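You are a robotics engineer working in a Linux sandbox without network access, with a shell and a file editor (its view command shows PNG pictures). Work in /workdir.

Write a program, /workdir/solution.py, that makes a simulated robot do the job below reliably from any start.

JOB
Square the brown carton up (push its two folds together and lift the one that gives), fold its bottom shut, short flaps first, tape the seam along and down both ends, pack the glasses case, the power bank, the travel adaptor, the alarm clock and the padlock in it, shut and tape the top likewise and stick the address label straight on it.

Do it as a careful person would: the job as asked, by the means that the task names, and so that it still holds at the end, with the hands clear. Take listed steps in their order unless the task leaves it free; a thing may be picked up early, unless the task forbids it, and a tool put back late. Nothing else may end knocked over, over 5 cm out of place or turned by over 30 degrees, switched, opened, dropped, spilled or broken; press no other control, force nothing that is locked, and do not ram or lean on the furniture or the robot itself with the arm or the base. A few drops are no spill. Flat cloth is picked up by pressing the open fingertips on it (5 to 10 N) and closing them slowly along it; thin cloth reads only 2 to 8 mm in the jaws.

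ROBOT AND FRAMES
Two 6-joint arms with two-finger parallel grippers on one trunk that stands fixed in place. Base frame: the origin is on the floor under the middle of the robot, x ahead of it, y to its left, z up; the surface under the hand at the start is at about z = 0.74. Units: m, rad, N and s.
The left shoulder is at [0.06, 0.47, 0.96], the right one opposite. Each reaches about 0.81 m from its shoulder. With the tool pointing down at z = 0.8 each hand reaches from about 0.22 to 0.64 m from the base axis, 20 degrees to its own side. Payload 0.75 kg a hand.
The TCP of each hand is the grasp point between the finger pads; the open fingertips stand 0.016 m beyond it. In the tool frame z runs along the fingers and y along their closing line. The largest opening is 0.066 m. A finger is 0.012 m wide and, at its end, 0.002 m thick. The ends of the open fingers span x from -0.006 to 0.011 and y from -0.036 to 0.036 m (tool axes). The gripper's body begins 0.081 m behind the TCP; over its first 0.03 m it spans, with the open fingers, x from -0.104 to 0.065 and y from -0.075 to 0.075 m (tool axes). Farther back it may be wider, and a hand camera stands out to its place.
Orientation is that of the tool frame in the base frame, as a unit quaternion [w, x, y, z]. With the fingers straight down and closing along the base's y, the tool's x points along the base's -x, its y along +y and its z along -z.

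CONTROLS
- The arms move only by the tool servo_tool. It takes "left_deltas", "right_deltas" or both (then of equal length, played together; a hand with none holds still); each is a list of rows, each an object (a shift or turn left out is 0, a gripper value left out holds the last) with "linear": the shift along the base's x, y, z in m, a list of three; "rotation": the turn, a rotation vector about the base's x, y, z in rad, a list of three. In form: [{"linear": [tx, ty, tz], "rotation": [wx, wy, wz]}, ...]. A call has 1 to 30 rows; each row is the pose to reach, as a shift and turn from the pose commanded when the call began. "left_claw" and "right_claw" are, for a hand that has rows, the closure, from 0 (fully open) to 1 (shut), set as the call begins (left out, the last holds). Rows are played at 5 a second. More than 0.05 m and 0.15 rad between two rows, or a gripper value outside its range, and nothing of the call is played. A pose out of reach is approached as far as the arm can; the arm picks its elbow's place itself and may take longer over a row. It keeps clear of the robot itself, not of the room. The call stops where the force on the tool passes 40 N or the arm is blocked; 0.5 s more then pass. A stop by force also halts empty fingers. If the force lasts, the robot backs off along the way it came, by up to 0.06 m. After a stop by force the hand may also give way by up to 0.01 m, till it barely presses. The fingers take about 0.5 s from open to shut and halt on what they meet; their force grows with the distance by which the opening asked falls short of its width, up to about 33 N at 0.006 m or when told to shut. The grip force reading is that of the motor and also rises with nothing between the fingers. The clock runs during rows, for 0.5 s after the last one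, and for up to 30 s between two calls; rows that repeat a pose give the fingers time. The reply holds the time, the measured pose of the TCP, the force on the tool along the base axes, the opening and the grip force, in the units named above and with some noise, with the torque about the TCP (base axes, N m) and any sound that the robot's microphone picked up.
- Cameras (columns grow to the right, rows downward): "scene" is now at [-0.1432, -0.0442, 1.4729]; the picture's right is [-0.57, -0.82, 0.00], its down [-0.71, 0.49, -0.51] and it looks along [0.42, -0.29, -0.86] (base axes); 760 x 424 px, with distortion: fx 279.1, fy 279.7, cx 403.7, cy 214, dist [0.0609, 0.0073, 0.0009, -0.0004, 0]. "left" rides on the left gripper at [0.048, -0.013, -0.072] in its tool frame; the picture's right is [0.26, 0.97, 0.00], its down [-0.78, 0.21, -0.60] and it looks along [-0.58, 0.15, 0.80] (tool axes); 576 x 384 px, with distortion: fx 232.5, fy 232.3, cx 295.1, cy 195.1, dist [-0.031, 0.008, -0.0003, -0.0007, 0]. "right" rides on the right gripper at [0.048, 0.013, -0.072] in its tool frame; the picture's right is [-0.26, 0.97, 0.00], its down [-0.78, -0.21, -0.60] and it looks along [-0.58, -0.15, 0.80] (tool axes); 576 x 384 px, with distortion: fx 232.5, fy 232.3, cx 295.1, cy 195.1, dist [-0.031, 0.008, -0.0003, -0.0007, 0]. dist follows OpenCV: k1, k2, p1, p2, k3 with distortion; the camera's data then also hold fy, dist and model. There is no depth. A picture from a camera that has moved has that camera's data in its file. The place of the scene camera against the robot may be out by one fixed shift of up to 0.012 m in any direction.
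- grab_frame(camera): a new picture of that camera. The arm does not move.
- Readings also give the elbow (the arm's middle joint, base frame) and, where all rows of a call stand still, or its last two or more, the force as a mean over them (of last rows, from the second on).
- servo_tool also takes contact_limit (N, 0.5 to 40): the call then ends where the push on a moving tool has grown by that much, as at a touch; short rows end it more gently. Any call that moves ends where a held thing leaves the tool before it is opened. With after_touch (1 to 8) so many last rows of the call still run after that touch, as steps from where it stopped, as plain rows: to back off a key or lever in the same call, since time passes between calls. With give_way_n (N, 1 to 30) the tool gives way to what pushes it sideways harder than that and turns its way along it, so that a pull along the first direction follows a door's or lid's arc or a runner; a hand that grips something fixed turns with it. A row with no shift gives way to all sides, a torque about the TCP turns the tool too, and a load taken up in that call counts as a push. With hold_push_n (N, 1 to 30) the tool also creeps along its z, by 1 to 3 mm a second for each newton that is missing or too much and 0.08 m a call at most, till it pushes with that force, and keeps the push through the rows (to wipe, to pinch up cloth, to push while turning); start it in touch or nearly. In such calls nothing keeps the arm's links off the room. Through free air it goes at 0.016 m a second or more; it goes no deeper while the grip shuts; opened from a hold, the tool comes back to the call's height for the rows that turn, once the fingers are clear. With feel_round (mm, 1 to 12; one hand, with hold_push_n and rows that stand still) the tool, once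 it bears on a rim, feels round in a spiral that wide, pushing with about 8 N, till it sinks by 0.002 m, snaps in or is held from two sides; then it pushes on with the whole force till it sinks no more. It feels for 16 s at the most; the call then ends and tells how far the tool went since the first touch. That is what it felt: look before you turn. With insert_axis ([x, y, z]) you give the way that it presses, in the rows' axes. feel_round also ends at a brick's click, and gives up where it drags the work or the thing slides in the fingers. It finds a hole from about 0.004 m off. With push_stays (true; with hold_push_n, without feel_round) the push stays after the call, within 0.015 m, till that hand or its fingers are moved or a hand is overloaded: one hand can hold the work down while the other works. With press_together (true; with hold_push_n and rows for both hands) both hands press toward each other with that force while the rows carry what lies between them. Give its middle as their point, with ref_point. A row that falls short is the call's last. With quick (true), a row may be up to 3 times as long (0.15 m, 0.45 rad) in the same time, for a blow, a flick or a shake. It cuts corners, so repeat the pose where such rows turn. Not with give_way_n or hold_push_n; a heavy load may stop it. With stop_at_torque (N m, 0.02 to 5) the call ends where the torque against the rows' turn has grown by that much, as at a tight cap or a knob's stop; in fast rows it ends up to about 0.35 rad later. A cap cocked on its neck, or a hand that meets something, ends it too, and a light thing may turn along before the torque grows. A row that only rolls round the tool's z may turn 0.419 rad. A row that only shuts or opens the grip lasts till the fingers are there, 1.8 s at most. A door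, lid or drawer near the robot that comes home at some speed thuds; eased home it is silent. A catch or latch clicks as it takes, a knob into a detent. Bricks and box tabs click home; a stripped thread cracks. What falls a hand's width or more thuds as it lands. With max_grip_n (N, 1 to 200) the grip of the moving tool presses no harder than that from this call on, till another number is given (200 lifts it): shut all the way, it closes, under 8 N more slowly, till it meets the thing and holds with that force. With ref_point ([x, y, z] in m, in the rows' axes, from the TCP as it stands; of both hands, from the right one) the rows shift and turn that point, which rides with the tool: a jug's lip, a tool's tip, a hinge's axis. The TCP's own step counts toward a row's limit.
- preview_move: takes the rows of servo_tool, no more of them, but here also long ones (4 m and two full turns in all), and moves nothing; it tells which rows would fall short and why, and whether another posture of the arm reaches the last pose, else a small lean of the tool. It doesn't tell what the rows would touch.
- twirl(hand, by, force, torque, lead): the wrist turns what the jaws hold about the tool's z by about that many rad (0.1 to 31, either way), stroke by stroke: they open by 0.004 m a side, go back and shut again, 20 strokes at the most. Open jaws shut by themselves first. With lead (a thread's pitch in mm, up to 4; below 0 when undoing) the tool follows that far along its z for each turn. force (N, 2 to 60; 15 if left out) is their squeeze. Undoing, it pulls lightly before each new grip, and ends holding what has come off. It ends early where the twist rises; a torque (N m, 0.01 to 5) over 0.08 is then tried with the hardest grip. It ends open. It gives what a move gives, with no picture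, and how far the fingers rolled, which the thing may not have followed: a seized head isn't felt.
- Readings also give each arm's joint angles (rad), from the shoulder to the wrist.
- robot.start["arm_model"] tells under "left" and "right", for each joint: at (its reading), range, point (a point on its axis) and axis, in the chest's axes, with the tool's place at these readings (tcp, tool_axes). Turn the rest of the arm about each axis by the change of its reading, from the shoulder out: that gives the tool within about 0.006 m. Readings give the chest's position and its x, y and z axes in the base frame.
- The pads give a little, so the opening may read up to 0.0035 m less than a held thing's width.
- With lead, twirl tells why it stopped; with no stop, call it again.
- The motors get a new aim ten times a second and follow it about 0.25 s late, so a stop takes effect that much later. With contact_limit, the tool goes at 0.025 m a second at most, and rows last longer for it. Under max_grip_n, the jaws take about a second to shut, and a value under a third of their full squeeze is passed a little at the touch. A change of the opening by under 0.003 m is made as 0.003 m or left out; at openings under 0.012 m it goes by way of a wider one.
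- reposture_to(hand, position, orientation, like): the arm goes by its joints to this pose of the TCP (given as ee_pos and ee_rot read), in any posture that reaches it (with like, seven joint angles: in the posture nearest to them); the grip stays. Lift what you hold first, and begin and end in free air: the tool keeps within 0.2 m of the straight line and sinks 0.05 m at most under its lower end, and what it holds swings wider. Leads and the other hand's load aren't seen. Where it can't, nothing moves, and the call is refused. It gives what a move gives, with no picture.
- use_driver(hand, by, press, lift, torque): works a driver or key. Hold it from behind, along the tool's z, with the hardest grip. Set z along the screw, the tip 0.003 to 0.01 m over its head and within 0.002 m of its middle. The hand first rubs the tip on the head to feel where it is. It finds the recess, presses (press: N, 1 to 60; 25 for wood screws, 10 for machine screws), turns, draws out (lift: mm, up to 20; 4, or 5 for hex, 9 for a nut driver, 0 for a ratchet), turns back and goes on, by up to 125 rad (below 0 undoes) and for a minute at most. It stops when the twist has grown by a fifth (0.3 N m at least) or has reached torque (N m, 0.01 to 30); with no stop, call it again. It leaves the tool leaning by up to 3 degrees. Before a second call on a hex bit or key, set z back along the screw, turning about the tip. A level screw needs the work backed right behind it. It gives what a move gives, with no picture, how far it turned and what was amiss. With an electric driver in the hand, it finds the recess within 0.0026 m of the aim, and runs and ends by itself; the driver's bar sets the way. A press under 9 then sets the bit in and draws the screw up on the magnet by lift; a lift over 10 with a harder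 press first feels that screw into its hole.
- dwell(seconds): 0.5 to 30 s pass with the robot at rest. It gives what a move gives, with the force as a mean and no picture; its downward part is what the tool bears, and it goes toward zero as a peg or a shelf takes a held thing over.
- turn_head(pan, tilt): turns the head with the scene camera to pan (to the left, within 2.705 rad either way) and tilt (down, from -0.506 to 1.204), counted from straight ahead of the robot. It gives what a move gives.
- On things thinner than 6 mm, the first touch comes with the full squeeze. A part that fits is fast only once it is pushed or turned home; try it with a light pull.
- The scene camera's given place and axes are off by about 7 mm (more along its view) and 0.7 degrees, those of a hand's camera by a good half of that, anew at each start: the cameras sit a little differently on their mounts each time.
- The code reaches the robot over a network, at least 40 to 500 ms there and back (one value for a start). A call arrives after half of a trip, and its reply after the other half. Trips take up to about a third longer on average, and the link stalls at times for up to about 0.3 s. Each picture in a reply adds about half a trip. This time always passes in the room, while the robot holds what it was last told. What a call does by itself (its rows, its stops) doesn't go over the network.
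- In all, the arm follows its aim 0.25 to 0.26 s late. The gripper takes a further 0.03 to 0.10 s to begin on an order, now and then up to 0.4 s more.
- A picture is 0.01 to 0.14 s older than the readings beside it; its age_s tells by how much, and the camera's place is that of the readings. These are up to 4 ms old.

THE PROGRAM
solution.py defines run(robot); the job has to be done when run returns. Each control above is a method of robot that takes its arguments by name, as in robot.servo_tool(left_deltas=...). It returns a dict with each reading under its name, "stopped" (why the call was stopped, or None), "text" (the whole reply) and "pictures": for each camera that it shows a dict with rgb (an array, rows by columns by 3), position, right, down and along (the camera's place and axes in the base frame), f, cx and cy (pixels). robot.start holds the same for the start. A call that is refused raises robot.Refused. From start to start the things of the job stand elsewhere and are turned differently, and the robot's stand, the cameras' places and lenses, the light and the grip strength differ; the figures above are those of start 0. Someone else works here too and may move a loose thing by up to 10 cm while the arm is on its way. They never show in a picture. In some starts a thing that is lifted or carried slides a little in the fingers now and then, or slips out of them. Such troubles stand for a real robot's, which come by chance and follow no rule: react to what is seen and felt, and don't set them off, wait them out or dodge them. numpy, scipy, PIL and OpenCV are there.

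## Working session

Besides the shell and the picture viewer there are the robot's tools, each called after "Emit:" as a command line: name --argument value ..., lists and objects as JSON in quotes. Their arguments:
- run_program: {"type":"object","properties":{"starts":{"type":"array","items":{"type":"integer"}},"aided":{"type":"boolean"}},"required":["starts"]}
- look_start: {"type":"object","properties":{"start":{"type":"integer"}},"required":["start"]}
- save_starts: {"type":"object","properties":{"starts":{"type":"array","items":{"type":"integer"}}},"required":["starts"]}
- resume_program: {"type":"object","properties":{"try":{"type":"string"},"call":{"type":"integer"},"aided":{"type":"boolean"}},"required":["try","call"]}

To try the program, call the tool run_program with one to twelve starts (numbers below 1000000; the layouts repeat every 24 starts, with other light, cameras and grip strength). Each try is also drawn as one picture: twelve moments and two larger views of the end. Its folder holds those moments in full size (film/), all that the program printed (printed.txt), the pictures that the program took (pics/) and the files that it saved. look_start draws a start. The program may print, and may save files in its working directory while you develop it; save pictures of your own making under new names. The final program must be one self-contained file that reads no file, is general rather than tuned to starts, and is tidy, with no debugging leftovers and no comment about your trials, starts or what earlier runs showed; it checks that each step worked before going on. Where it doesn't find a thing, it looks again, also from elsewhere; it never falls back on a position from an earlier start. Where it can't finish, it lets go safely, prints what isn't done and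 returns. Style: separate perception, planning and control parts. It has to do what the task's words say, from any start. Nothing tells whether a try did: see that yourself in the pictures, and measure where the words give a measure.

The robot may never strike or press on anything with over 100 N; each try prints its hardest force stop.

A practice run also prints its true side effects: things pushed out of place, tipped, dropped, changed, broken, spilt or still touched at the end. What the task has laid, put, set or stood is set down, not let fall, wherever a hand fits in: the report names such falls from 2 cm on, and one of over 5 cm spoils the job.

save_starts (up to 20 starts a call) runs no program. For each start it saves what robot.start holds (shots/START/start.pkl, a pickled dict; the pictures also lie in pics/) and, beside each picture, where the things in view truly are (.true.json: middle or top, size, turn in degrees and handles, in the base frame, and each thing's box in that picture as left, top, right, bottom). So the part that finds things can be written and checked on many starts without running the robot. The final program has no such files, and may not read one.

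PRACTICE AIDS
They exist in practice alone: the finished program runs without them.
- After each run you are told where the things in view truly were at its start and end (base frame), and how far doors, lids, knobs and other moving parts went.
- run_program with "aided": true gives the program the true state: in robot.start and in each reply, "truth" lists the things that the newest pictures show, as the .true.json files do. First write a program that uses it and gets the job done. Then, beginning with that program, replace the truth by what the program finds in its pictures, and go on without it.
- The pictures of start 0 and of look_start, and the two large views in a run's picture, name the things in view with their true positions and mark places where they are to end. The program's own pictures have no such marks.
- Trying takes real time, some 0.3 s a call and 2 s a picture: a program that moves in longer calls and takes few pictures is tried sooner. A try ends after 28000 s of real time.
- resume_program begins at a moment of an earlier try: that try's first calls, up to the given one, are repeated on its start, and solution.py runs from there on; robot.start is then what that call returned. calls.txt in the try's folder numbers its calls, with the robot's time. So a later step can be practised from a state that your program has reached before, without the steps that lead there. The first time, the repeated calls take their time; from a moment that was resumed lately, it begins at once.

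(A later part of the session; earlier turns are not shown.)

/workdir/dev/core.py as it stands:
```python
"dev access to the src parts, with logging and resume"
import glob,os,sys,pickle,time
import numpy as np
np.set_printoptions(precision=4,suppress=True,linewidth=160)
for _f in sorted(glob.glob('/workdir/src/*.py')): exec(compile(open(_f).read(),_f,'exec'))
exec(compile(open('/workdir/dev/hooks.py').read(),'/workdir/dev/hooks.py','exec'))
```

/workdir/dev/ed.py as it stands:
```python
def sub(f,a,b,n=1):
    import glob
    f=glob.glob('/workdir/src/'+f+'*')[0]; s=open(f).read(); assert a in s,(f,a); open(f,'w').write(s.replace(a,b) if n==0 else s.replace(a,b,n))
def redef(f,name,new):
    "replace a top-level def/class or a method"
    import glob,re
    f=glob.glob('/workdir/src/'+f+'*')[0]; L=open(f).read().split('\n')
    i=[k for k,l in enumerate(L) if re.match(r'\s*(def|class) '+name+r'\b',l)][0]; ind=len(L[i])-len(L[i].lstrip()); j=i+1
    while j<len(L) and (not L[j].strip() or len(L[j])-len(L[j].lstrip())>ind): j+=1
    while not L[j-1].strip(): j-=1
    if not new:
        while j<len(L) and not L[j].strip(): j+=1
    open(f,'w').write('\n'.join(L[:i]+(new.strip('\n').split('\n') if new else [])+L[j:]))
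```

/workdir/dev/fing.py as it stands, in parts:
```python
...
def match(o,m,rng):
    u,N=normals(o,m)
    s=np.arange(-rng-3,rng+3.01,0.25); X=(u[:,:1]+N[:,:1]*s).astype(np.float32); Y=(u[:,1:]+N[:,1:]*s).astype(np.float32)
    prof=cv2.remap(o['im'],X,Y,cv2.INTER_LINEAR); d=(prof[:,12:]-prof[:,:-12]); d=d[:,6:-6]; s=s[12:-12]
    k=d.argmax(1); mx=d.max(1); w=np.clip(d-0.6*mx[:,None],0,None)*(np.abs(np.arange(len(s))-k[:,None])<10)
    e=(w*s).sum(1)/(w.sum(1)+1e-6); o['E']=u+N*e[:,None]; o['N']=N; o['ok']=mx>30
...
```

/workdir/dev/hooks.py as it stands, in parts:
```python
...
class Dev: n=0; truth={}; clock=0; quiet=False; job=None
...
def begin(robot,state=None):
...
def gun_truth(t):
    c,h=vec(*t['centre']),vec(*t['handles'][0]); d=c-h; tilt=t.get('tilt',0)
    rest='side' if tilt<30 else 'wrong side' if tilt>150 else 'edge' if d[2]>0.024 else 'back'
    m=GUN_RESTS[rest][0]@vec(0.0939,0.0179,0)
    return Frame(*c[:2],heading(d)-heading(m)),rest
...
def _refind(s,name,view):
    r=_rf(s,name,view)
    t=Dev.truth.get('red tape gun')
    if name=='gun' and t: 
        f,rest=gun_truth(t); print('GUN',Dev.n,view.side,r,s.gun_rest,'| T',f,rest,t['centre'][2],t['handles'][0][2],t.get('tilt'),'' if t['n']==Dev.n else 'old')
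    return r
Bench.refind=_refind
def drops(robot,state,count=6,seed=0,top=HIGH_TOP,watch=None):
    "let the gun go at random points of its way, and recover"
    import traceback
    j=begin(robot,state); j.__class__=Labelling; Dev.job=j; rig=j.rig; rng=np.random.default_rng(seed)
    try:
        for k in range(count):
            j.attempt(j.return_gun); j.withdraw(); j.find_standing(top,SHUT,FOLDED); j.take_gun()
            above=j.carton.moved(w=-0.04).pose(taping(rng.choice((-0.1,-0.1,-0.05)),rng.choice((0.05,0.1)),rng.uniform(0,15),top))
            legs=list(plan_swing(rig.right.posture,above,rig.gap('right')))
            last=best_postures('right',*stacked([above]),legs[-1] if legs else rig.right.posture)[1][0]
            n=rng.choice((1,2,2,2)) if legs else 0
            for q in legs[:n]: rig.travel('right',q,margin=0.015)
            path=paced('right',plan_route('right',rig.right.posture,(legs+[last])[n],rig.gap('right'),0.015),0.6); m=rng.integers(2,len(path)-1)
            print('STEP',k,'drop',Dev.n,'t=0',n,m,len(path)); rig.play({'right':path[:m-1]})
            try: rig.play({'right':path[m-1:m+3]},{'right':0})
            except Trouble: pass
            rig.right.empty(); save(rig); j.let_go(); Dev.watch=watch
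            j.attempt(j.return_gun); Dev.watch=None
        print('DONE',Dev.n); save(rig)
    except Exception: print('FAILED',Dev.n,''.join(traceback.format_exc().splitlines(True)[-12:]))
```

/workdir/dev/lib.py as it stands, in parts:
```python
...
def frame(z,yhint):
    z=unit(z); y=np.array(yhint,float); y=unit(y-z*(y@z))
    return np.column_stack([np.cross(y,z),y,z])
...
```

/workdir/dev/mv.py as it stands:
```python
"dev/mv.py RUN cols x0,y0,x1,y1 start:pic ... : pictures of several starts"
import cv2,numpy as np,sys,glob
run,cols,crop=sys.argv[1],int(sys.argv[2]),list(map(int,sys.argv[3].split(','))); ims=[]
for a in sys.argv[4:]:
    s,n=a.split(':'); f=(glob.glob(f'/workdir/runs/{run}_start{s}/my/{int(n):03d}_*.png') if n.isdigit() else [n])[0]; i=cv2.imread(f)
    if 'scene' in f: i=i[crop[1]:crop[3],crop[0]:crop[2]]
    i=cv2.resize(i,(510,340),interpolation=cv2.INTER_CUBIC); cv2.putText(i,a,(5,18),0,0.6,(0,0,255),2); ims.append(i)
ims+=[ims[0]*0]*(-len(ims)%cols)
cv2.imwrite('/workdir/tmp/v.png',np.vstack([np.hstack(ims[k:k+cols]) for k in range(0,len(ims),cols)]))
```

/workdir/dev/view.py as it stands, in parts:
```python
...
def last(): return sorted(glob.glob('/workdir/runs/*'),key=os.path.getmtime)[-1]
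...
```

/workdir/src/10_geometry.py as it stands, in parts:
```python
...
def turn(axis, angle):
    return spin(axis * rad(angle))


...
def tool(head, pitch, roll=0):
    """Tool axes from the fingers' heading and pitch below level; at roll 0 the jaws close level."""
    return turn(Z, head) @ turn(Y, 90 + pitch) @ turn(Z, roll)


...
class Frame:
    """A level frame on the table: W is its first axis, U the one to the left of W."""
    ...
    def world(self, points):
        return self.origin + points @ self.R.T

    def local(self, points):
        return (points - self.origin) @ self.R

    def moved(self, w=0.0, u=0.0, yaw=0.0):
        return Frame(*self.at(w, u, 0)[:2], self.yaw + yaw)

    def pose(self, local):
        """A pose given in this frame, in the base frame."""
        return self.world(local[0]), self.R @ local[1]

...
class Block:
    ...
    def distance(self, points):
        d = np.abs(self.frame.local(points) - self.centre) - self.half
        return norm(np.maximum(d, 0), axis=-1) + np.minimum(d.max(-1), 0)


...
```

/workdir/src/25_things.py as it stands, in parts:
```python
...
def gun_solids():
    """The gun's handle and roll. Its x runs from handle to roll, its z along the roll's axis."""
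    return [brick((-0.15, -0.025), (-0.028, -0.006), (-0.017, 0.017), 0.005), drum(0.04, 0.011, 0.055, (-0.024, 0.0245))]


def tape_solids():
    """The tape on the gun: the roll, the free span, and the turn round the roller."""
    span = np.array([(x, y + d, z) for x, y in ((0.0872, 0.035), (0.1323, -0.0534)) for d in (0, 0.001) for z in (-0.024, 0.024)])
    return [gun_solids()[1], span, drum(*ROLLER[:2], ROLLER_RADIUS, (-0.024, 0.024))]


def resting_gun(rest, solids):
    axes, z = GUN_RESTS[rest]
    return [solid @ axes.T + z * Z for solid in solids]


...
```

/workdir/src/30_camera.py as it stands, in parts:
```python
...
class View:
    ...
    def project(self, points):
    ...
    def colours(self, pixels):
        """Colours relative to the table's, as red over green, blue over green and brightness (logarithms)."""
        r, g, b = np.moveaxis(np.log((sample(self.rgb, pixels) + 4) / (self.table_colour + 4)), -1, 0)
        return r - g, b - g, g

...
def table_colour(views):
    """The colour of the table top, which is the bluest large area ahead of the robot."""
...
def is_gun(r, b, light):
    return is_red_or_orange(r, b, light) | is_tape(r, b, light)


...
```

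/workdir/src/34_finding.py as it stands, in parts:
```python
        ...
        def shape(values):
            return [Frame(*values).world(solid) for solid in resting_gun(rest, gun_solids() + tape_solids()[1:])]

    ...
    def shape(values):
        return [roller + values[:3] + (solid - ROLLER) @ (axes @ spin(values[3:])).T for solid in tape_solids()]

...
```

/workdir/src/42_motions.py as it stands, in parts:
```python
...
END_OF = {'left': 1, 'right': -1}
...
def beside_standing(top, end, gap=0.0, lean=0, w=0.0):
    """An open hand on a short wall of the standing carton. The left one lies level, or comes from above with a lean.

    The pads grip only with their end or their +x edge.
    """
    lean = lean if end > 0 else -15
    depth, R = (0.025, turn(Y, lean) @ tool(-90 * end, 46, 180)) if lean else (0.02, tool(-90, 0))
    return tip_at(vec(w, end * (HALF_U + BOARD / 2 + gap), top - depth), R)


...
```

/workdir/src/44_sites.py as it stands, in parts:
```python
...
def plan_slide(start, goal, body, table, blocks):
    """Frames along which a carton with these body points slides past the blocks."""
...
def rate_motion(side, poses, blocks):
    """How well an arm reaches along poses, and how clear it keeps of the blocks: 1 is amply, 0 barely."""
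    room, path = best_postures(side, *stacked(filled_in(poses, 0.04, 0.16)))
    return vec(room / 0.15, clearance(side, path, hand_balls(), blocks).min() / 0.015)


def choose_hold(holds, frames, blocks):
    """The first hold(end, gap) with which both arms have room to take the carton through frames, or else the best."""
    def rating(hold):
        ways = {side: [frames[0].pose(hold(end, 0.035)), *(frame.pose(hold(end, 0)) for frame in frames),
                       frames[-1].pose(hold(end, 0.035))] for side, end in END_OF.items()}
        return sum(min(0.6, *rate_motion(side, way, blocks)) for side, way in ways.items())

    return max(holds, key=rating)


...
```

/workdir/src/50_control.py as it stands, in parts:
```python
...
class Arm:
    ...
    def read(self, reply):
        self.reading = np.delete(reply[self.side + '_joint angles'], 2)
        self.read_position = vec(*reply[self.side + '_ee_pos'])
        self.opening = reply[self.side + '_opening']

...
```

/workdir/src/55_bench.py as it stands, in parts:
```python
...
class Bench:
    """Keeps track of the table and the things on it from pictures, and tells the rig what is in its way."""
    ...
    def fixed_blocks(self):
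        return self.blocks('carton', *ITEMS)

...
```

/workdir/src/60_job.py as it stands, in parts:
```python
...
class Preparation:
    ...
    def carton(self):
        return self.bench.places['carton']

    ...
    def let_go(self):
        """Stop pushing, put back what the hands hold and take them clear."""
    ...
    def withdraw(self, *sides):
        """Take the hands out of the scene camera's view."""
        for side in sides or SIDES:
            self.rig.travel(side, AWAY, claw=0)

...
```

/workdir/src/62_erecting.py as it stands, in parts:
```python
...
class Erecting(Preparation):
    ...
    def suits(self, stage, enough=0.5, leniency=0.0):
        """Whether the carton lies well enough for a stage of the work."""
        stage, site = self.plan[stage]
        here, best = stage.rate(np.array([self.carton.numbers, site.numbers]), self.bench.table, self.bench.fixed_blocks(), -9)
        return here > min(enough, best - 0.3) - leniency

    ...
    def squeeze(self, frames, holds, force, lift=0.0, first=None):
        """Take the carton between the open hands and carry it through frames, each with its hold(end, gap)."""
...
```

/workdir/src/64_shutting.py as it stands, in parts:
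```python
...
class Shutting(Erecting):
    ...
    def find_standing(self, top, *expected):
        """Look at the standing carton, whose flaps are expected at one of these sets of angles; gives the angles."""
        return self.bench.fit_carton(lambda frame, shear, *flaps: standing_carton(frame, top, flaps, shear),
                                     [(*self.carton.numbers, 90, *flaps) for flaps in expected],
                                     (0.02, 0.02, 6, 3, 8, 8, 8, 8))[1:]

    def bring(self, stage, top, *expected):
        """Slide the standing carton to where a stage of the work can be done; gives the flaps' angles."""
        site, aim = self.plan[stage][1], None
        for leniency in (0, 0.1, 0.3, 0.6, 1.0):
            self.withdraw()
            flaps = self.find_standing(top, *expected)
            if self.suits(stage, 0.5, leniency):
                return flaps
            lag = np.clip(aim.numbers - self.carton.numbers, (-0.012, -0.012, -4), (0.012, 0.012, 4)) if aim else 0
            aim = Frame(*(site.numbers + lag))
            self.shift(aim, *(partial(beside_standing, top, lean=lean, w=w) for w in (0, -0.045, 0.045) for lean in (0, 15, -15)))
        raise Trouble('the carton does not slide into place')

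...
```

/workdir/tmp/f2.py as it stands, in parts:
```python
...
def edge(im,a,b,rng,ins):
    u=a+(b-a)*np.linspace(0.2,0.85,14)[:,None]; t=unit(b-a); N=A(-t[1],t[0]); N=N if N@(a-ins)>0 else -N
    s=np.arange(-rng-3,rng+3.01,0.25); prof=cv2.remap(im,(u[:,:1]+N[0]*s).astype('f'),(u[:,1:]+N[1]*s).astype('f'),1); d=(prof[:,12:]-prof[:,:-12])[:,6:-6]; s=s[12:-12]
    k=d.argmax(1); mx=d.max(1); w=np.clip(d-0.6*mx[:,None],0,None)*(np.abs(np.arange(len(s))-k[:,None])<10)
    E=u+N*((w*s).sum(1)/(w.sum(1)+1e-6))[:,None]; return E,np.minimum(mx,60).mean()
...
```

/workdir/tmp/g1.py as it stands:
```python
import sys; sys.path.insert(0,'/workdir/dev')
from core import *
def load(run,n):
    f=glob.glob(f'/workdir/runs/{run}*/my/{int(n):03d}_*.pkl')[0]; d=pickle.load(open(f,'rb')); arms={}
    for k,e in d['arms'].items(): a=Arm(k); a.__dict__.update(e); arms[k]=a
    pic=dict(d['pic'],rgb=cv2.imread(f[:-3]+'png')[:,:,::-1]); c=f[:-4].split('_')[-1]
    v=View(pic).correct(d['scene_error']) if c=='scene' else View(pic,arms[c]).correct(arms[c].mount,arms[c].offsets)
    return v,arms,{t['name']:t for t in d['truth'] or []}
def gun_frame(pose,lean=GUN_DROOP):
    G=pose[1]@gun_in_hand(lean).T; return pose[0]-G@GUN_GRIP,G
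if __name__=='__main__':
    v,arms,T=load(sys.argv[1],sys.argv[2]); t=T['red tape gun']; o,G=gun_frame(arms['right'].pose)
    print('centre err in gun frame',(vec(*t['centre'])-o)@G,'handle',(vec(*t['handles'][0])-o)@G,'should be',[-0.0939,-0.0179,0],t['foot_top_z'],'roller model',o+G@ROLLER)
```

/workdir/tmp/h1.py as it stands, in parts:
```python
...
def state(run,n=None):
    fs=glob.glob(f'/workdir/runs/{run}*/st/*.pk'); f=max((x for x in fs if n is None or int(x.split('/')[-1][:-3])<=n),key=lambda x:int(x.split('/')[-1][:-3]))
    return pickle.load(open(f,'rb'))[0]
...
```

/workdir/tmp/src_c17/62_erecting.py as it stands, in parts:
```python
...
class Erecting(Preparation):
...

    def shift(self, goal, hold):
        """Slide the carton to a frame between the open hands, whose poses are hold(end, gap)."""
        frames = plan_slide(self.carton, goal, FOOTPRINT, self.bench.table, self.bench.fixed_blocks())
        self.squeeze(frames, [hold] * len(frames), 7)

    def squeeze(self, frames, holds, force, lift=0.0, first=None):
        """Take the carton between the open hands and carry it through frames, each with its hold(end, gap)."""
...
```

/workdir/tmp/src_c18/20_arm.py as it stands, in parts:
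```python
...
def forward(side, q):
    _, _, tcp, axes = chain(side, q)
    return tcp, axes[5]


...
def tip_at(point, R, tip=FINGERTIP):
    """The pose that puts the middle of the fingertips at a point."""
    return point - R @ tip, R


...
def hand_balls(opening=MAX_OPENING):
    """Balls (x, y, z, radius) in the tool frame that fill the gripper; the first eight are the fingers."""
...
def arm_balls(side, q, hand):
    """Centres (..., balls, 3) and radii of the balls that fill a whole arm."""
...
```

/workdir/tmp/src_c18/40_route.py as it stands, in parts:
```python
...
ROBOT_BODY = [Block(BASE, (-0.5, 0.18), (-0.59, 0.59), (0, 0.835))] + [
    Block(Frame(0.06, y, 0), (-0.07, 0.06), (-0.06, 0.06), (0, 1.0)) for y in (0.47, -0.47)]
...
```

```bash
cd /workdir; python3 dev/mv.py 121 2 250,120,550,320 27:870 27:888; for r in 120_start0 120_start23 118_start2 118_start12 118_start16; do echo $r; awk '/^STEP 11/,/^STEP 14/' runs/$r/log.txt | grep -E "^FIT|^STEP" | cut -c1-36 | awk '{k=$3 $4 $5; printf "%s ", ($1=="STEP")?("<"$2">"):($2":"substr($3,1,6)substr($4,1,6)" "$5)}'; echo; python3 - <<P
import sys; sys.path.insert(0,'/workdir/dev')
from core import *
j=pickle.load(open(sorted(glob.glob('runs/$r/st/7*.pk'))[0],'rb'))[0]
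print({k:v[1] for k,v in j.plan.items() if k in('shut top','tape top','label')})
P
done
```

```text
120_start0
<11> 565:(0.400-0.282 8.9) 583:(0.372-0.267 15.1) 597:(0.372-0.266 15.1) 602:(0.372-0.266 15.2) 619:(0.372-0.267 14.9) 636:(0.371-0.266 15.1) <12> 639:(0.371-0.267 15.2) 642:(0.371-0.266 15.2) 660:(0.369-0.282 19.1) 667:(0.372-0.281 20.0) 677:(0.372-0.280 19.9) 752:(0.372-0.281 20.0) <13> 760:(0.372-0.281 20.0) 764:(0.372-0.281 20.0) 782:(0.359-0.241 2.2) 806:(0.356-0.238 2.9) 853:(0.352-0.241 3.7) <14> 
{'tape top': (0.3600, -0.2850, 18.0), 'shut top': (0.3600, -0.2700, 14.0), 'label': (0.3600, -0.2400, 2.0)}
120_start23
<11> 561:(0.443-0.283 11.7) 579:(0.401-0.253 14.5) 593:(0.401-0.252 14.5) 598:(0.401-0.252 14.6) 615:(0.401-0.253 14.6) 632:(0.400-0.253 14.5) <12> 635:(0.400-0.253 14.5) 638:(0.400-0.253 14.6) 656:(0.393-0.270 22.7) 663:(0.396-0.268 22.5) 673:(0.396-0.268 22.4) 733:(0.396-0.268 22.5) <13> 741:(0.396-0.268 22.6) 745:(0.396-0.268 22.6) 761:(0.376-0.223 29.2) 785:(0.372-0.217 29.0) 832:(0.365-0.224 29.3) <14> 
{'tape top': (0.3900, -0.2700, 22.0), 'shut top': (0.3900, -0.2550, 14.0), 'label': (0.3900, -0.2100, 30.0)}
118_start2
<11> 622:(0.412-0.289 12.4) 640:(0.422-0.247 17.0) 654:(0.422-0.247 17.1) 659:(0.422-0.247 17.0) 676:(0.422-0.248 17.0) 693:(0.422-0.248 17.2) <12> 696:(0.422-0.248 17.2) 699:(0.422-0.248 17.2) 717:(0.402-0.266 23.3) 724:(0.407-0.265 22.6) 734:(0.407-0.265 22.4) 766:(0.406-0.264 22.6) 769:(0.406-0.264 22.6) 776:(0.410-0.263 21.4) 786:(0.410-0.263 21.3) 867:(0.410-0.263 21.4) <13> <14> 
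{'tape top': (0.3900, -0.2700, 22.0), 'shut top': (0.4300, -0.2400, 18.0), 'label': (0.4000, -0.2250, 6.0)}
118_start12
<11> 687:(0.428-0.287 14.8) 705:(0.424-0.228 13.1) 719:(0.424-0.228 13.0) 724:(0.424-0.228 13.0) 741:(0.423-0.227 13.2) 758:(0.424-0.228 13.2) <12> 761:(0.424-0.228 13.2) 764:(0.424-0.228 13.3) 782:(0.401-0.264 22.9) 789:(0.403-0.264 23.1) 799:(0.402-0.264 23.2) 869:(0.403-0.264 23.1) <13> <14> 
{'tape top': (0.3900, -0.2700, 22.0), 'shut top': (0.4300, -0.2250, 14.0), 'label': (0.4000, -0.2100, 30.0)}
118_start16
<11> 560:(0.435-0.270 10.4) 578:(0.431-0.241 17.4) 592:(0.431-0.241 17.4) 597:(0.431-0.241 17.4) 614:(0.431-0.241 17.0) 631:(0.431-0.241 17.2) <12> 634:(0.431-0.241 17.2) 637:(0.431-0.241 17.2) 655:(0.401-0.264 22.9) 662:(0.401-0.265 23.0) 672:(0.402-0.265 22.8) 738:(0.401-0.264 22.9) <13> <14> 
{'tape top': (0.3900, -0.2700, 22.0), 'shut top': (0.4300, -0.2400, 18.0), 'label': (0.4200, -0.2100, 10.0)}
```

View /workdir/tmp/v.png

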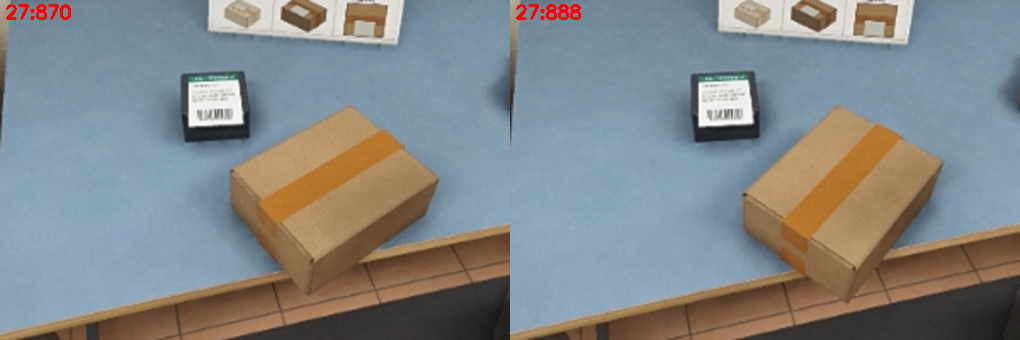

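```bash
cd /workdir; cat > solution.py <<'P'
import sys; sys.path.insert(0,'/workdir/dev')
from core import *
def run(robot):
    j=begin(robot,(120,863,'start27')); Dev.job=j; j.__class__=Labelling
    def hold(lp,lr,rp,rr,end,gap=0.0):
        p,r=(lp,lr) if end>0 else (rp,rr)
        return tip_at(vec(0,end*(HALF_U+BOARD/2+gap),LOW_TOP-0.022),turn(Y,-15*(p>30))@tool(-90*end,p,r))
    j.withdraw(); j.find_standing(LOW_TOP,SHUT); home=j.carton.moved(w=0.0)
    for h in ((0,0,46,180),(20,0,46,180),(20,180,46,180),(32,0,46,180),(46,0,46,180),(46,180,46,0),(46,180,30,180),(46,180,30,0)):
        a=j.carton; d=0.035 if home.local(a.origin)[0]<0.012 else -0.035
        try:
            j.squeeze([a,a.moved(w=d/2),a.moved(w=d)],[partial(hold,*h)]*3,9)
            j.withdraw(); j.find_standing(LOW_TOP,SHUT); print('RES',h,d,a.local(j.carton.origin).round(3),round(j.carton.yaw-a.yaw,1))
        except Trouble as e:
            print('RES',h,e); j.let_go(); j.find_standing(LOW_TOP,SHUT)
P
```

```text
(no output)
```

Emit:
resume_program --try "120_start27" --call 863

```text
start 27: the program ran to its end; ended at 1958 s after 111 calls; force stops 0; side effects: none; picture: runs/122_start27/film.png
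truly, at the start (base frame, m): glasses case middle [0.442, -0.014, 0.757], turned 3.0 degrees; brown carton inside top [0.403, -0.376, 0.841], turned -90.0 degrees; power bank middle [0.384, 0.083, 0.751], turned -179.0 degrees; travel adaptor middle [0.417, -0.104, 0.759], turned 49.0 degrees; alarm clock middle [0.505, -0.119, 0.752], turned -79.0 degrees; padlock middle [0.603, 0.049, 0.749], turned -107.0 degrees; address label middle [0.624, -0.125, 0.815], turned -98.0 degrees; folded teal t-shirt middle [0.519, 0.655, 0.771], turned -89.0 degrees; folded teal t-shirt middle [0.511, 0.646, 0.75], turned -91.0 degrees; brown carton left wall middle [0.445, -0.349, 0.749], turned to 2.0 degrees (shut 90.0, open 0.0); brown carton left bottom flap middle [0.351, -0.349, 0.749], turned to 0.0 degrees (shut 90.0, open 0.0); brown carton front bottom flap middle [0.347, -0.376, 0.742], turned to 0.0 degrees (shut 90.0, open 0.0); brown carton left top flap middle [0.539, -0.349, 0.749], turned to 0.0 degrees (shut 90.0, open 0.0); brown carton front top flap middle [0.542, -0.377, 0.742], turned to 0.0 degrees (shut 90.0, open 0.0); brown carton back wall middle [0.445, -0.571, 0.752], turned to 178.0 degrees (shut 90.0, open 0.0); brown carton back bottom flap middle [0.347, -0.571, 0.752], turned to 0.0 degrees (shut 90.0, open 0.0)
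truly, at the end (base frame, m): address label middle [0.624, -0.125, 0.815], turned -98.0 degrees
truly, parts that move: brown carton left wall turns from 90 (shut) to 0 (open) degrees: 2 at the start, 2 to 90.2 on the way, 90.2 at the end; brown carton left bottom flap turns from 90 (shut) to 0 (open) degrees: 0 at the start, 0 to 0 on the way, 0 at the end; brown carton front bottom flap turns from 90 (shut) to 0 (open) degrees: 0 at the start, 0 to 0 on the way, 0 at the end; brown carton left top flap turns from 90 (shut) to 0 (open) degrees: 0 at the start, 0 to 90 on the way, 89.8 at the end; brown carton front top flap turns from 90 (shut) to 0 (open) degrees: 0 at the start, 0 to 90.2 on the way, 90 at the end; brown carton back wall turns from 90 (shut) to 0 (open) degrees: 178 at the start, 89.8 to 178 on the way, 89.8 at the end; brown carton back bottom flap turns from 90 (shut) to 0 (open) degrees: 0 at the start, 0 to 0 on the way, 0 at the end; brown carton back top flap turns from 90 (shut) to 0 (open) degrees: 90.2 at the start, 90 to 90.2 on the way, 90 at the end
```

```bash
cd /workdir; grep RES runs/122*/log.txt
```

```text
RES (0, 0, 46, 180) 0.035 [ 0.024 -0.     0.   ] -1.0
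RES (20, 0, 46, 180) -0.035 [ 0.    -0.002  0.   ] -0.2
RES (20, 180, 46, 180) -0.035 [ 0.    -0.001  0.   ] -0.1
RES (32, 0, 46, 180) -0.035 [-0.003 -0.002  0.   ] 0.2
RES (46, 0, 46, 180) -0.035 [-0.003 -0.004  0.   ] 1.0
RES (46, 180, 46, 0) -0.035 [-0.    -0.002  0.   ] -0.1
RES (46, 180, 30, 180) -0.035 [ 0.    -0.004  0.   ] -0.2
RES (46, 180, 30, 0) -0.035 [ 0.    -0.003  0.   ] -0.2
```

```bash
cd /workdir; cat tmp/h1.py; cat > tmp/h2.py <<'P'
import sys; sys.path.insert(0,'/workdir/dev')
from core import *
import re
for d in sorted(glob.glob('runs/1[012]*')):
    if not os.path.exists(d+'/log.txt'): continue
    seen=set()
    for l in open(d+'/log.txt'):
        m=re.match(r"\s+>> (\d+) (left|right) hand out of reach.*meet the robot's body",l)
        if m and os.path.exists(f'{d}/st/{m[1]}.pk'):
            j=pickle.load(open(f'{d}/st/{m[1]}.pk','rb'))[0]; a=getattr(j,'rig',j).arms[m[2]]; q=a.reading
            c,r=arm_balls(m[2],q,hand_balls(a.opening)); dd=np.min([b.distance(c)-r for b in ROBOT_BODY],0); k=dd.argmin()
            key=tuple((forward(m[2],q)[0]*50).round())
            if key in seen: continue
            seen.add(key); p,R=forward(m[2],q)
            box=p+np.array(list(product((-0.104,0.065),(-0.075,0.075),(-0.081,-0.111))))@R.T
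            print(d[5:],m[1],m[2],p.round(3),'z',R[:,2].round(1),'x',R[:,0].round(1),'gap',round(dd[k],3),'ball',k,c[k].round(3),'box',round(ROBOT_BODY[0].distance(box).min(),3))
P
python3 tmp/h2.py | cut -c1-200; sed -n 1,22p src/40_route.py
```

```text
import sys; sys.path.insert(0,'/workdir/dev')
from core import *
def state(run,n=None):
    fs=glob.glob(f'/workdir/runs/{run}*/st/*.pk'); f=max((x for x in fs if n is None or int(x.split('/')[-1][:-3])<=n),key=lambda x:int(x.split('/')[-1][:-3]))
    return pickle.load(open(f,'rb'))[0]
def who(j,side,q,skip=()):
    c,r=arm_balls(side,q,j.rig.arms[side].balls)
    return sorted((round(float((b.distance(c)-r).min()),3),k,int((b.distance(c)-r).argmin())) for k,b in j.rig.blocks.items() if k not in skip)[:3]
118_start1 668 left [ 0.293 -0.121  0.827] z [ 0.5 -0.9  0. ] x [-0. -0. -1.] gap -0.017 ball 19 [0.201 0.057 0.824] box -0.005
118_start1 778 left [ 0.303 -0.06   0.843] z [ 0.5 -0.9 -0. ] x [-0. -0. -1.] gap -0.014 ball 19 [0.202 0.112 0.844] box 0.0
118_start18 671 left [ 0.35  -0.091  0.818] z [ 0.7 -0.7 -0. ] x [-0.  0. -1.] gap -0.003 ball 19 [0.215 0.056 0.825] box 0.037
118_start18 677 left [ 0.35  -0.091  0.819] z [ 0.7 -0.7 -0. ] x [-0.  0. -1.] gap -0.003 ball 19 [0.215 0.056 0.825] box 0.037
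118_start8 667 left [ 0.302 -0.09   0.828] z [ 0.5 -0.9  0. ] x [ 0. -0. -1.] gap -0.015 ball 19 [0.203 0.084 0.826] box 0.002
118_start8 670 left [ 0.301 -0.09   0.827] z [ 0.5 -0.9  0. ] x [ 0. -0. -1.] gap -0.017 ball 19 [0.201 0.083 0.826] box 0.001
120_start27 890 left [ 0.292 -0.116  0.829] z [ 0.6 -0.4 -0.7] x [ 0.3 -0.7  0.7] gap 0.002 ball 13 [ 0.207 -0.015  0.848] box -0.023
120_start27 931 left [ 0.295 -0.113  0.83 ] z [ 0.6 -0.4 -0.7] x [ 0.3 -0.7  0.7] gap 0.003 ball 13 [ 0.208 -0.014  0.848] box -0.022
121_start27 890 left [ 0.291 -0.119  0.831] z [ 0.6 -0.4 -0.7] x [ 0.3 -0.7  0.7] gap 0.0 ball 13 [ 0.204 -0.02   0.85 ] box -0.026
121_start27 893 left [ 0.289 -0.123  0.831] z [ 0.6 -0.4 -0.7] x [ 0.3 -0.7  0.7] gap -0.0 ball 13 [ 0.204 -0.022  0.848] box -0.026
121_start27 964 left [ 0.295 -0.117  0.83 ] z [ 0.6 -0.4 -0.7] x [ 0.3 -0.7  0.7] gap 0.002 ball 13 [ 0.207 -0.018  0.848] box -0.023
# ======================================================================== planning

JOINT_REACH = vec(0.5, 0.5, 0.4, 0.15, 0.2, 0.1)      # about how far the hand goes per rad of each joint
ROBOT_BODY = [Block(BASE, (-0.5, 0.18), (-0.59, 0.59), (0, 0.835))] + [
    Block(Frame(0.06, y, 0), (-0.07, 0.06), (-0.06, 0.06), (0, 1.0)) for y in (0.47, -0.47)]


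def clearance(side, q, hand, blocks, other=None):
    """Least distance of the arm from the blocks and from the other arm's balls, for each posture."""
    centres, radii = arm_balls(side, q, hand)
    gaps = np.min([block.distance(centres) for block in blocks], 0) - radii
    if other is not None:
        apart = norm(centres[..., None, :] - other[0], axis=-1) - other[1]
        gaps = np.minimum(gaps, apart.min(-1) - radii)
    return gaps.min(-1)


def filled_in(poses, step=0.03, angle=0.12):
    """The straight ways between poses, cut into short steps."""
    dense = [poses[0]]
    for a, b in zip(poses, poses[1:]):
        n = int(separation(a, b, step, angle)) + 1
```

```bash
cd /workdir; python3 - <<'P'
import sys; sys.path.insert(0,'dev')
from ed import *
redef('44','choose_hold','''
def rate_slide(hold, frames, blocks):
    """How well the arms take the carton through frames with a hold(end, gap): 1 is amply, 0 barely."""
    ways = {side: [frames[0].pose(hold(end, 0.035)), *(frame.pose(hold(end, 0)) for frame in frames),
                   frames[-1].pose(hold(end, 0.035))] for side, end in END_OF.items()}
    ratings = [min(1, *rate_motion(side, way, blocks) / 0.6) for side, way in ways.items()]
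    return 0.8 * min(ratings) + 0.2 * max(ratings)


def plan_shift(top, start, goal, table, blocks):
    """The frame to slide the standing carton to next on its way to a goal, and the hold for that.

    Only the level left hand grips well enough to draw it along W; the carton is turned back if that hand has no room.
    """
    def best(first, last, backs, leans):
        holds = [partial(beside_standing, top, lean=lean, w=w) for w in (0, 0.045, -0.045) for lean in leans]
        slides = {back: plan_slide(first, last.moved(yaw=-back), FOOTPRINT, table, blocks) for back in backs}
        return max(((rate_slide(hold, frames, blocks) - 0.03 * back, frames[-1], hold)
                    for back, frames in slides.items() for hold in holds), key=lambda option: option[0])

    if abs(start.local(goal.origin)[0]) > 0.015:
        direct, turned = (best(first, goal, (0, 8, 16), [0]) for first in (start, start.moved(yaw=-14)))
        if direct[0] > min(turned[0] - 0.3, 0.2):
            return direct[1:]
        goal = start.moved(yaw=-14)
    return best(start, goal, [0], (0, 15, -15))[1:]
''')
redef('62','shift','''
    def shift(self, goal, hold):
        """Slide the carton to a frame between the open hands, with a hold(end, gap)."""
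        frames = plan_slide(self.carton, goal, FOOTPRINT, self.bench.table, self.bench.fixed_blocks())
        self.squeeze(frames, [hold] * len(frames), 8)
''')
sub('64',"""            aim = Frame(*(site.numbers + lag))
            self.shift(aim, *(partial(beside_standing, top, lean=lean, w=w) for w in (0, -0.045, 0.045) for lean in (0, 15, -15)))""",
"""            aim, hold = plan_shift(top, self.carton, Frame(*(site.numbers + lag)), self.bench.table, self.bench.fixed_blocks())
            self.shift(aim, hold)""")
sub('64',"(0, 0.1, 0.3, 0.6, 1.0)","(0, 0.1, 0.2, 0.3, 0.6, 1.0)")
sub('42',"""
    The pads grip only with their end or their +x edge.
    \"\"\"""",'"""')
s=open('src/42_motions.py').read().replace('with a lean.\n"""','with a lean."""'); open('src/42_motions.py','w').write(s)
P
sed -n '/^def beside_standing/,/^def flap/p' src/42_motions.py; cat > tmp/s1.py <<'P'
import sys; sys.path.insert(0,'/workdir/tmp')
from h1 import *
def sim(j,top,stage,start):
    site=j.plan[stage][1]; aim=None; j.bench.places['carton']=start; out=[str(start),'->',str(site),':']
    for len_ in (0,0.1,0.2,0.3,0.6,1):
        if j.suits(stage,0.5,len_): out.append('OK'); break
        c=j.carton; lag=np.clip(aim.numbers-c.numbers,(-0.012,-0.012,-4),(0.012,0.012,4)) if aim else 0
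        aim,h=plan_shift(top,c,Frame(*(site.numbers+lag)),j.bench.table,j.bench.fixed_blocks())
        r=rate_slide(h,plan_slide(c,aim,FOOTPRINT,j.bench.table,j.bench.fixed_blocks()),j.bench.fixed_blocks())
        w=c.local(aim.origin)[0]; lost=w if h.keywords['lean'] and top==LOW_TOP else np.clip(w,-0.011,0.011)*(top==LOW_TOP)
        j.bench.places['carton']=Frame(*(aim.origin-lost*c.W)[:2],aim.yaw); out.append(f"[{h.keywords['lean']},{h.keywords['w']} r{r:.1f} {j.carton}]")
    print(' '.join(out))
j=state('120_start27',863)
for s in (Frame(0.3987,-0.2647,22.8),Frame(0.3925,-0.2652,37.3),Frame(0.39,-0.27,44)): sim(j,LOW_TOP,'label',s)
j=state('120_start23',741); sim(j,LOW_TOP,'label',Frame(0.396,-0.268,22.6))
j=state('120_start11',300); sim(j,HIGH_TOP,'tape bottom',Frame(0.467,-0.245,44))
for a,b in (('pack','shut top'),('shut top','tape top'),('tape top','label')): sim(j,LOW_TOP,b,j.plan[a][1])
P
python3 tmp/s1.py
```

```text
def beside_standing(top, end, gap=0.0, lean=0, w=0.0):
    """An open hand on a short wall of the standing carton. The left one lies level, or comes from above with a lean."""
    lean = lean if end > 0 else -15
    depth, R = (0.025, turn(Y, lean) @ tool(-90 * end, 46, 180)) if lean else (0.02, tool(-90, 0))
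    return tip_at(vec(w, end * (HALF_U + BOARD / 2 + gap), top - depth), R)


def flap_axes(outward, angle):
(0.3987, -0.2647, 22.8) -> (0.4400, -0.2250, 38.0) : [0,0.045 r0.9 (0.4299, -0.2293, 38.0)] [0,0.045 r1.0 (0.4415, -0.2275, 30.0)] [15,0 r1.0 (0.4393, -0.2237, 38.0)] OK
(0.3925, -0.2652, 37.3) -> (0.4400, -0.2250, 38.0) : [15,0.045 r1.0 (0.3925, -0.2652, 23.3)] [0,0.045 r0.9 (0.4299, -0.2294, 38.0)] [0,0.045 r1.0 (0.4414, -0.2274, 30.0)] [15,0 r1.0 (0.4393, -0.2237, 38.0)] OK
(0.3900, -0.2700, 44.0) -> (0.4400, -0.2250, 38.0) : [-15,0.045 r-0.2 (0.3900, -0.2700, 30.0)] [0,0.045 r0.9 (0.4305, -0.2305, 38.0)] OK
(0.3960, -0.2680, 22.6) -> (0.3900, -0.2100, 30.0) : [0,0.045 r1.0 (0.3798, -0.2142, 30.0)] OK
(0.4670, -0.2450, 44.0) -> (0.4400, -0.2400, 34.0) : [0,-0.045 r1.0 (0.4400, -0.2400, 34.0)] OK
(0.4700, -0.2100, 14.0) -> (0.4900, -0.1800, 18.0) : OK
(0.4900, -0.1800, 18.0) -> (0.4400, -0.2400, 26.0) : [0,0 r1.0 (0.4505, -0.2366, 26.0)] OK
(0.4400, -0.2400, 26.0) -> (0.4700, -0.1800, 10.0) : [0,0 r1.0 (0.4601, -0.1848, 10.0)] OK
```

```bash
cd /workdir; dev/build dev 'state=(120,863,"start27"),first=13'; grep -E "^STEP [78]|^WHERE|^BARE" runs/120_start11/log.txt | head -6 | cut -c1-100;  grep -E "^STEP|^WHERE" runs/120_start13/log.txt | tail -8 | cut -c1-100
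```

```text
STEP 7 tape the bottom 198 t=488 cpu=44
BARE [15]
WHERE 315 Trouble attempt:27 tape_shut:141 bring:27 shift:101 squeeze:108 travel:213
BARE [15]
WHERE 338 Trouble attempt:27 tape_shut:141 bring:27 shift:101 squeeze:108 travel:213
BARE [15]
STEP 2 make room 47 t=121 cpu=30
WHERE 99 Trouble attempt:27 clear_next:245 <genexpr>:245 put_aside:254 carry:196 nudge:216 travel:21
WHERE 112 Trouble attempt:27 clear_next:245 <genexpr>:245 put_aside:254 carry:196 nudge:216 travel:2
WHERE 125 Trouble attempt:27 clear_next:245 <genexpr>:245 put_aside:254 carry:196 nudge:216 travel:2
WHERE 138 Trouble attempt:27 clear_next:245 <genexpr>:245 put_aside:254 carry:196 nudge:216 travel:2
WHERE 151 Trouble attempt:27 clear_next:245 <genexpr>:245 put_aside:254 carry:196 nudge:216 travel:2
WHERE 164 Trouble attempt:27 clear_next:245 <genexpr>:245 put_aside:254 carry:196 nudge:216 travel:2
WHERE 177 Trouble attempt:27 clear_next:245 <genexpr>:245 put_aside:254 carry:196 nudge:216 travel:2
```

Emit:
resume_program --try "120_start27" --call 863 --aided true

```text
start 27: the program ran to its end; ended at 1865 s after 100 calls; force stops 0; side effects: none; picture: runs/123_start27/film.png
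truly, at the start (base frame, m): glasses case middle [0.442, -0.014, 0.757], turned 3.0 degrees; brown carton inside top [0.403, -0.376, 0.841], turned -90.0 degrees; power bank middle [0.384, 0.083, 0.751], turned -179.0 degrees; travel adaptor middle [0.417, -0.104, 0.759], turned 49.0 degrees; alarm clock middle [0.505, -0.119, 0.752], turned -79.0 degrees; padlock middle [0.603, 0.049, 0.749], turned -107.0 degrees; address label middle [0.624, -0.125, 0.815], turned -98.0 degrees; folded teal t-shirt middle [0.519, 0.655, 0.771], turned -89.0 degrees; folded teal t-shirt middle [0.511, 0.646, 0.75], turned -91.0 degrees; brown carton left wall middle [0.445, -0.349, 0.749], turned to 2.0 degrees (shut 90.0, open 0.0); brown carton left bottom flap middle [0.351, -0.349, 0.749], turned to 0.0 degrees (shut 90.0, open 0.0); brown carton front bottom flap middle [0.347, -0.376, 0.742], turned to 0.0 degrees (shut 90.0, open 0.0); brown carton left top flap middle [0.539, -0.349, 0.749], turned to 0.0 degrees (shut 90.0, open 0.0); brown carton front top flap middle [0.542, -0.377, 0.742], turned to 0.0 degrees (shut 90.0, open 0.0); brown carton back wall middle [0.445, -0.571, 0.752], turned to 178.0 degrees (shut 90.0, open 0.0); brown carton back bottom flap middle [0.347, -0.571, 0.752], turned to 0.0 degrees (shut 90.0, open 0.0)
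truly, at the end (base frame, m): brown carton middle [0.498, -0.171, 0.79], turned -53.0 degrees; address label middle [0.373, -0.248, 0.84], turned -143.0 degrees
truly, parts that move: brown carton left wall turns from 90 (shut) to 0 (open) degrees: 2 at the start, 2 to 90.2 on the way, 90.2 at the end; brown carton left bottom flap turns from 90 (shut) to 0 (open) degrees: 0 at the start, 0 to 0 on the way, 0 at the end; brown carton front bottom flap turns from 90 (shut) to 0 (open) degrees: 0 at the start, 0 to 0 on the way, 0 at the end; brown carton left top flap turns from 90 (shut) to 0 (open) degrees: 0 at the start, 0 to 90 on the way, 89.9 at the end; brown carton front top flap turns from 90 (shut) to 0 (open) degrees: 0 at the start, 0 to 90.2 on the way, 90 at the end; brown carton back wall turns from 90 (shut) to 0 (open) degrees: 178 at the start, 89.8 to 178 on the way, 89.8 at the end; brown carton back bottom flap turns from 90 (shut) to 0 (open) degrees: 0 at the start, 0 to 0 on the way, 0 at the end; brown carton back top flap turns from 90 (shut) to 0 (open) degrees: 90.2 at the start, 90.1 to 90.2 on the way, 90.2 at the end
```

```bash
cd /workdir; dev/ev 123 200; grep -E "^FIT|^GUN" runs/123_start27/log.txt | cut -c1-150
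```

```text
== 123_start27
<13:863> <14:960> DONE 963 t=1865 cpu=4 
FIT 866 (0.3988, -0.2647, 22.8) [89.5 86.4 90.  88.2 90.3] | T [0.484, -0.231, 0.79] yaw 22.0 tilt 90 
FIT 870 (0.3988, -0.2646, 22.8) [89.5 86.9 90.  88.2 90.3] | T [0.484, -0.231, 0.79] yaw 22.0 tilt 90 
FIT 888 (0.4334, -0.2292, 37.3) [89.6 87.5 90.  88.5 90.2] | T [0.506, -0.174, 0.79] yaw 37.0 tilt 90 
FIT 912 (0.4290, -0.2242, 37.3) [89.6 87.9 90.  88.7 90.3] | T [0.502, -0.169, 0.79] yaw 37.0 tilt 90 
FIT 959 (0.4245, -0.2267, 37.0) [89.6 87.6 90.  88.5 90.3] | T [0.498, -0.171, 0.79] yaw 37.0 tilt 90 
GUN 963 None (0.5125, -0.7606, 6.4) side | T (0.5070, -0.7640, 7.1) side 0.769 0.769 0 old
```

```bash
cd /workdir; cat > tmp/f2.py <<'P'
import sys; sys.path.insert(0,'/workdir/tmp')
from g1 import *
ims=[]
for run,n in (('115_start1',364),('118_start18',321),('112_start16',374),('115_start1',360)):
    v,arms,T=load(run,n); v.table_colour=table_colour([v]); im=np.ascontiguousarray(v.rgb[:,:,::-1]).copy()
    f,rest=gun_truth(T['red tape gun']) if 'red tape gun' in T else (Frame(0.693,-0.617,-67),'edge')
    pix=np.argwhere(np.ones(im.shape[:2]))[:,::-1]; m=is_gun(*v.colours(pix)).reshape(im.shape[:2]); im[m]=im[m]//2+(0,100,0)
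    for s in resting_gun(rest,gun_solids()+tape_solids()[1:]): cv2.polylines(im,[cv2.convexHull(v.project(f.world(s)).astype(np.int32))],True,(255,255,0),1)
    if v.side is None: im=cv2.resize(im[100:260,380:620],(576,384))
    ims.append(im)
cv2.imwrite('tmp/v.png',np.vstack([np.hstack(ims[:2]),np.hstack(ims[2:])]))
P
python3 tmp/f2.py; sed -n '/^class View/,/^def sample/p' src/30_camera.py
```

```text
class View:
    """A picture, and the true place of the camera that took it."""

    def __init__(self, picture, arm=None):
        self.rgb = picture['rgb'].astype(np.float32)
        self.focal, self.centre = vec(picture['f'], picture['fy']), vec(picture['cx'], picture['cy'])
        self.dist = vec(*picture['dist'])
        self.told = vec(*picture['position']), np.array([picture['right'], picture['down'], picture['along']]).T
        self.position, self.axes = self.told
        self.side, self.reading = (arm.side, arm.reading) if arm else (None, None)
        self.table_colour = None       # how this camera renders the table top

    def correct(self, mount, offsets=None):
        """Place the camera, given its turn and shift on its mount and the arm's joint offsets."""
        position, axes = self.told
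        if self.side is None:
            self.position, self.axes = position + mount[3:], spin(mount[:3]) @ axes
        else:
            (p0, R0), (p, R) = forward(self.side, self.reading), forward(self.side, self.reading + offsets)
            self.position = p + R @ (R0.T @ (position - p0) + mount[3:])
            self.axes, self.hand = R @ spin(mount[:3]) @ R0.T @ axes, (p, R)
        return self

    def project(self, points):
        local = (points - self.position) @ self.axes
        x, y = np.moveaxis(np.clip(local[..., :2] / np.maximum(local[..., 2:], 1e-3), -2, 2), -1, 0)
        k1, k2, p1, p2, k3 = self.dist
        r = x * x + y * y
        gain = 1 + r * (k1 + r * (k2 + r * k3))
        return self.centre + self.focal * np.stack([x * gain + 2 * p1 * x * y + p2 * (r + 2 * x * x),
                                                    y * gain + 2 * p2 * x * y + p1 * (r + 2 * y * y)], -1)

    def rays(self, pixels):
        flat = cv2.undistortPoints(((pixels - self.centre) / self.focal).reshape(-1, 1, 2), np.eye(3), self.dist)
        return flat.reshape(-1, 2) @ self.axes[:, :2].T + self.axes[:, 2]

    def on_level(self, pixels, z):
        """Where the rays through these pixels meet the level z."""
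        rays = self.rays(pixels)
        return self.position + rays * ((z - self.position[2]) / np.minimum(rays[:, 2:], -1e-6))

    def inside(self, pixels, border=2):
        return ((pixels > border) & (pixels < vec(*self.rgb.shape[1::-1]) - 1 - border)).all(-1)

    def colours(self, pixels):
        """Colours relative to the table's, as red over green, blue over green and brightness (logarithms)."""
        r, g, b = np.moveaxis(np.log((sample(self.rgb, pixels) + 4) / (self.table_colour + 4)), -1, 0)
        return r - g, b - g, g

    def shows(self, colour, points):
        """Which of these points are in the picture and have this colour there."""
        pixels = self.project(points)
        return self.inside(pixels) & colour(*self.colours(pixels))


def sample(image, pixels):[ WARN:0@0.637] global loadsave.cpp:1063 imwrite_ Unsupported depth image for selected encoder is fallbacked to CV_8U.
```

View /workdir/tmp/v.png

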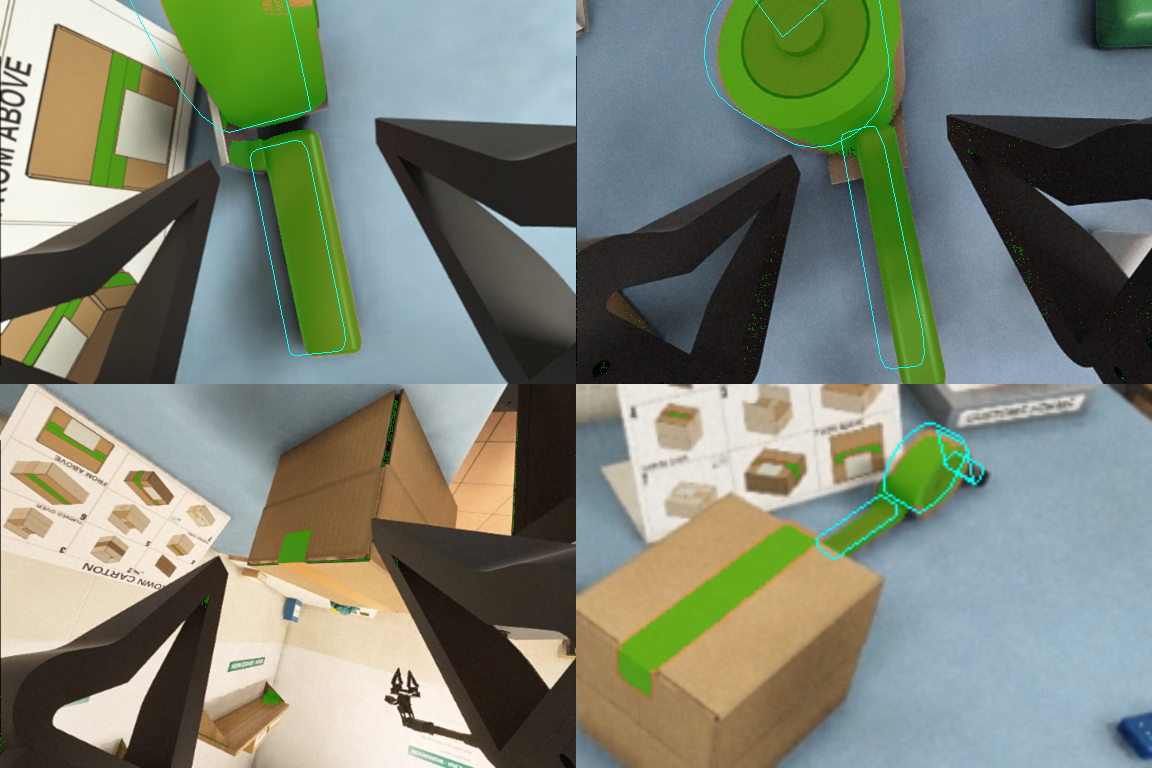

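```bash
cd /workdir; python3 - <<'P'
s=open('dev/hooks.py').read()
s=s.replace("""'' if t['n']==Dev.n else 'old')
    return r
Bench.refind""","""'' if t['n']==Dev.n else 'old')
        if getattr(Dev,'gun_aid',0) and t['n']==Dev.n: r,s.gun_rest=f,rest
    return r
Bench.refind""")
s=s.replace("def drops(robot,state,count=6,seed=0,top=HIGH_TOP,watch=None):","def drops(robot,state,count=6,seed=0,top=HIGH_TOP,watch=None,aid=0):")
s=s.replace("rng=np.random.default_rng(seed)\n    try:\n        for k in range(count):","rng=np.random.default_rng(seed); Dev.gun_aid=aid\n    try:\n        for k in range(count):")
open('dev/hooks.py','w').write(s)
P
cat > dev/drops <<'P'
#!/bin/bash
printf "import sys; sys.path.insert(0,'/workdir/dev')\nfrom core import *\ndef run(robot): drops(robot,$1)\n" > /workdir/solution.py
P
chmod +x dev/drops; dev/drops '(120,390,"start0"),5,1,aid=1'
```

```text
(no output)
```

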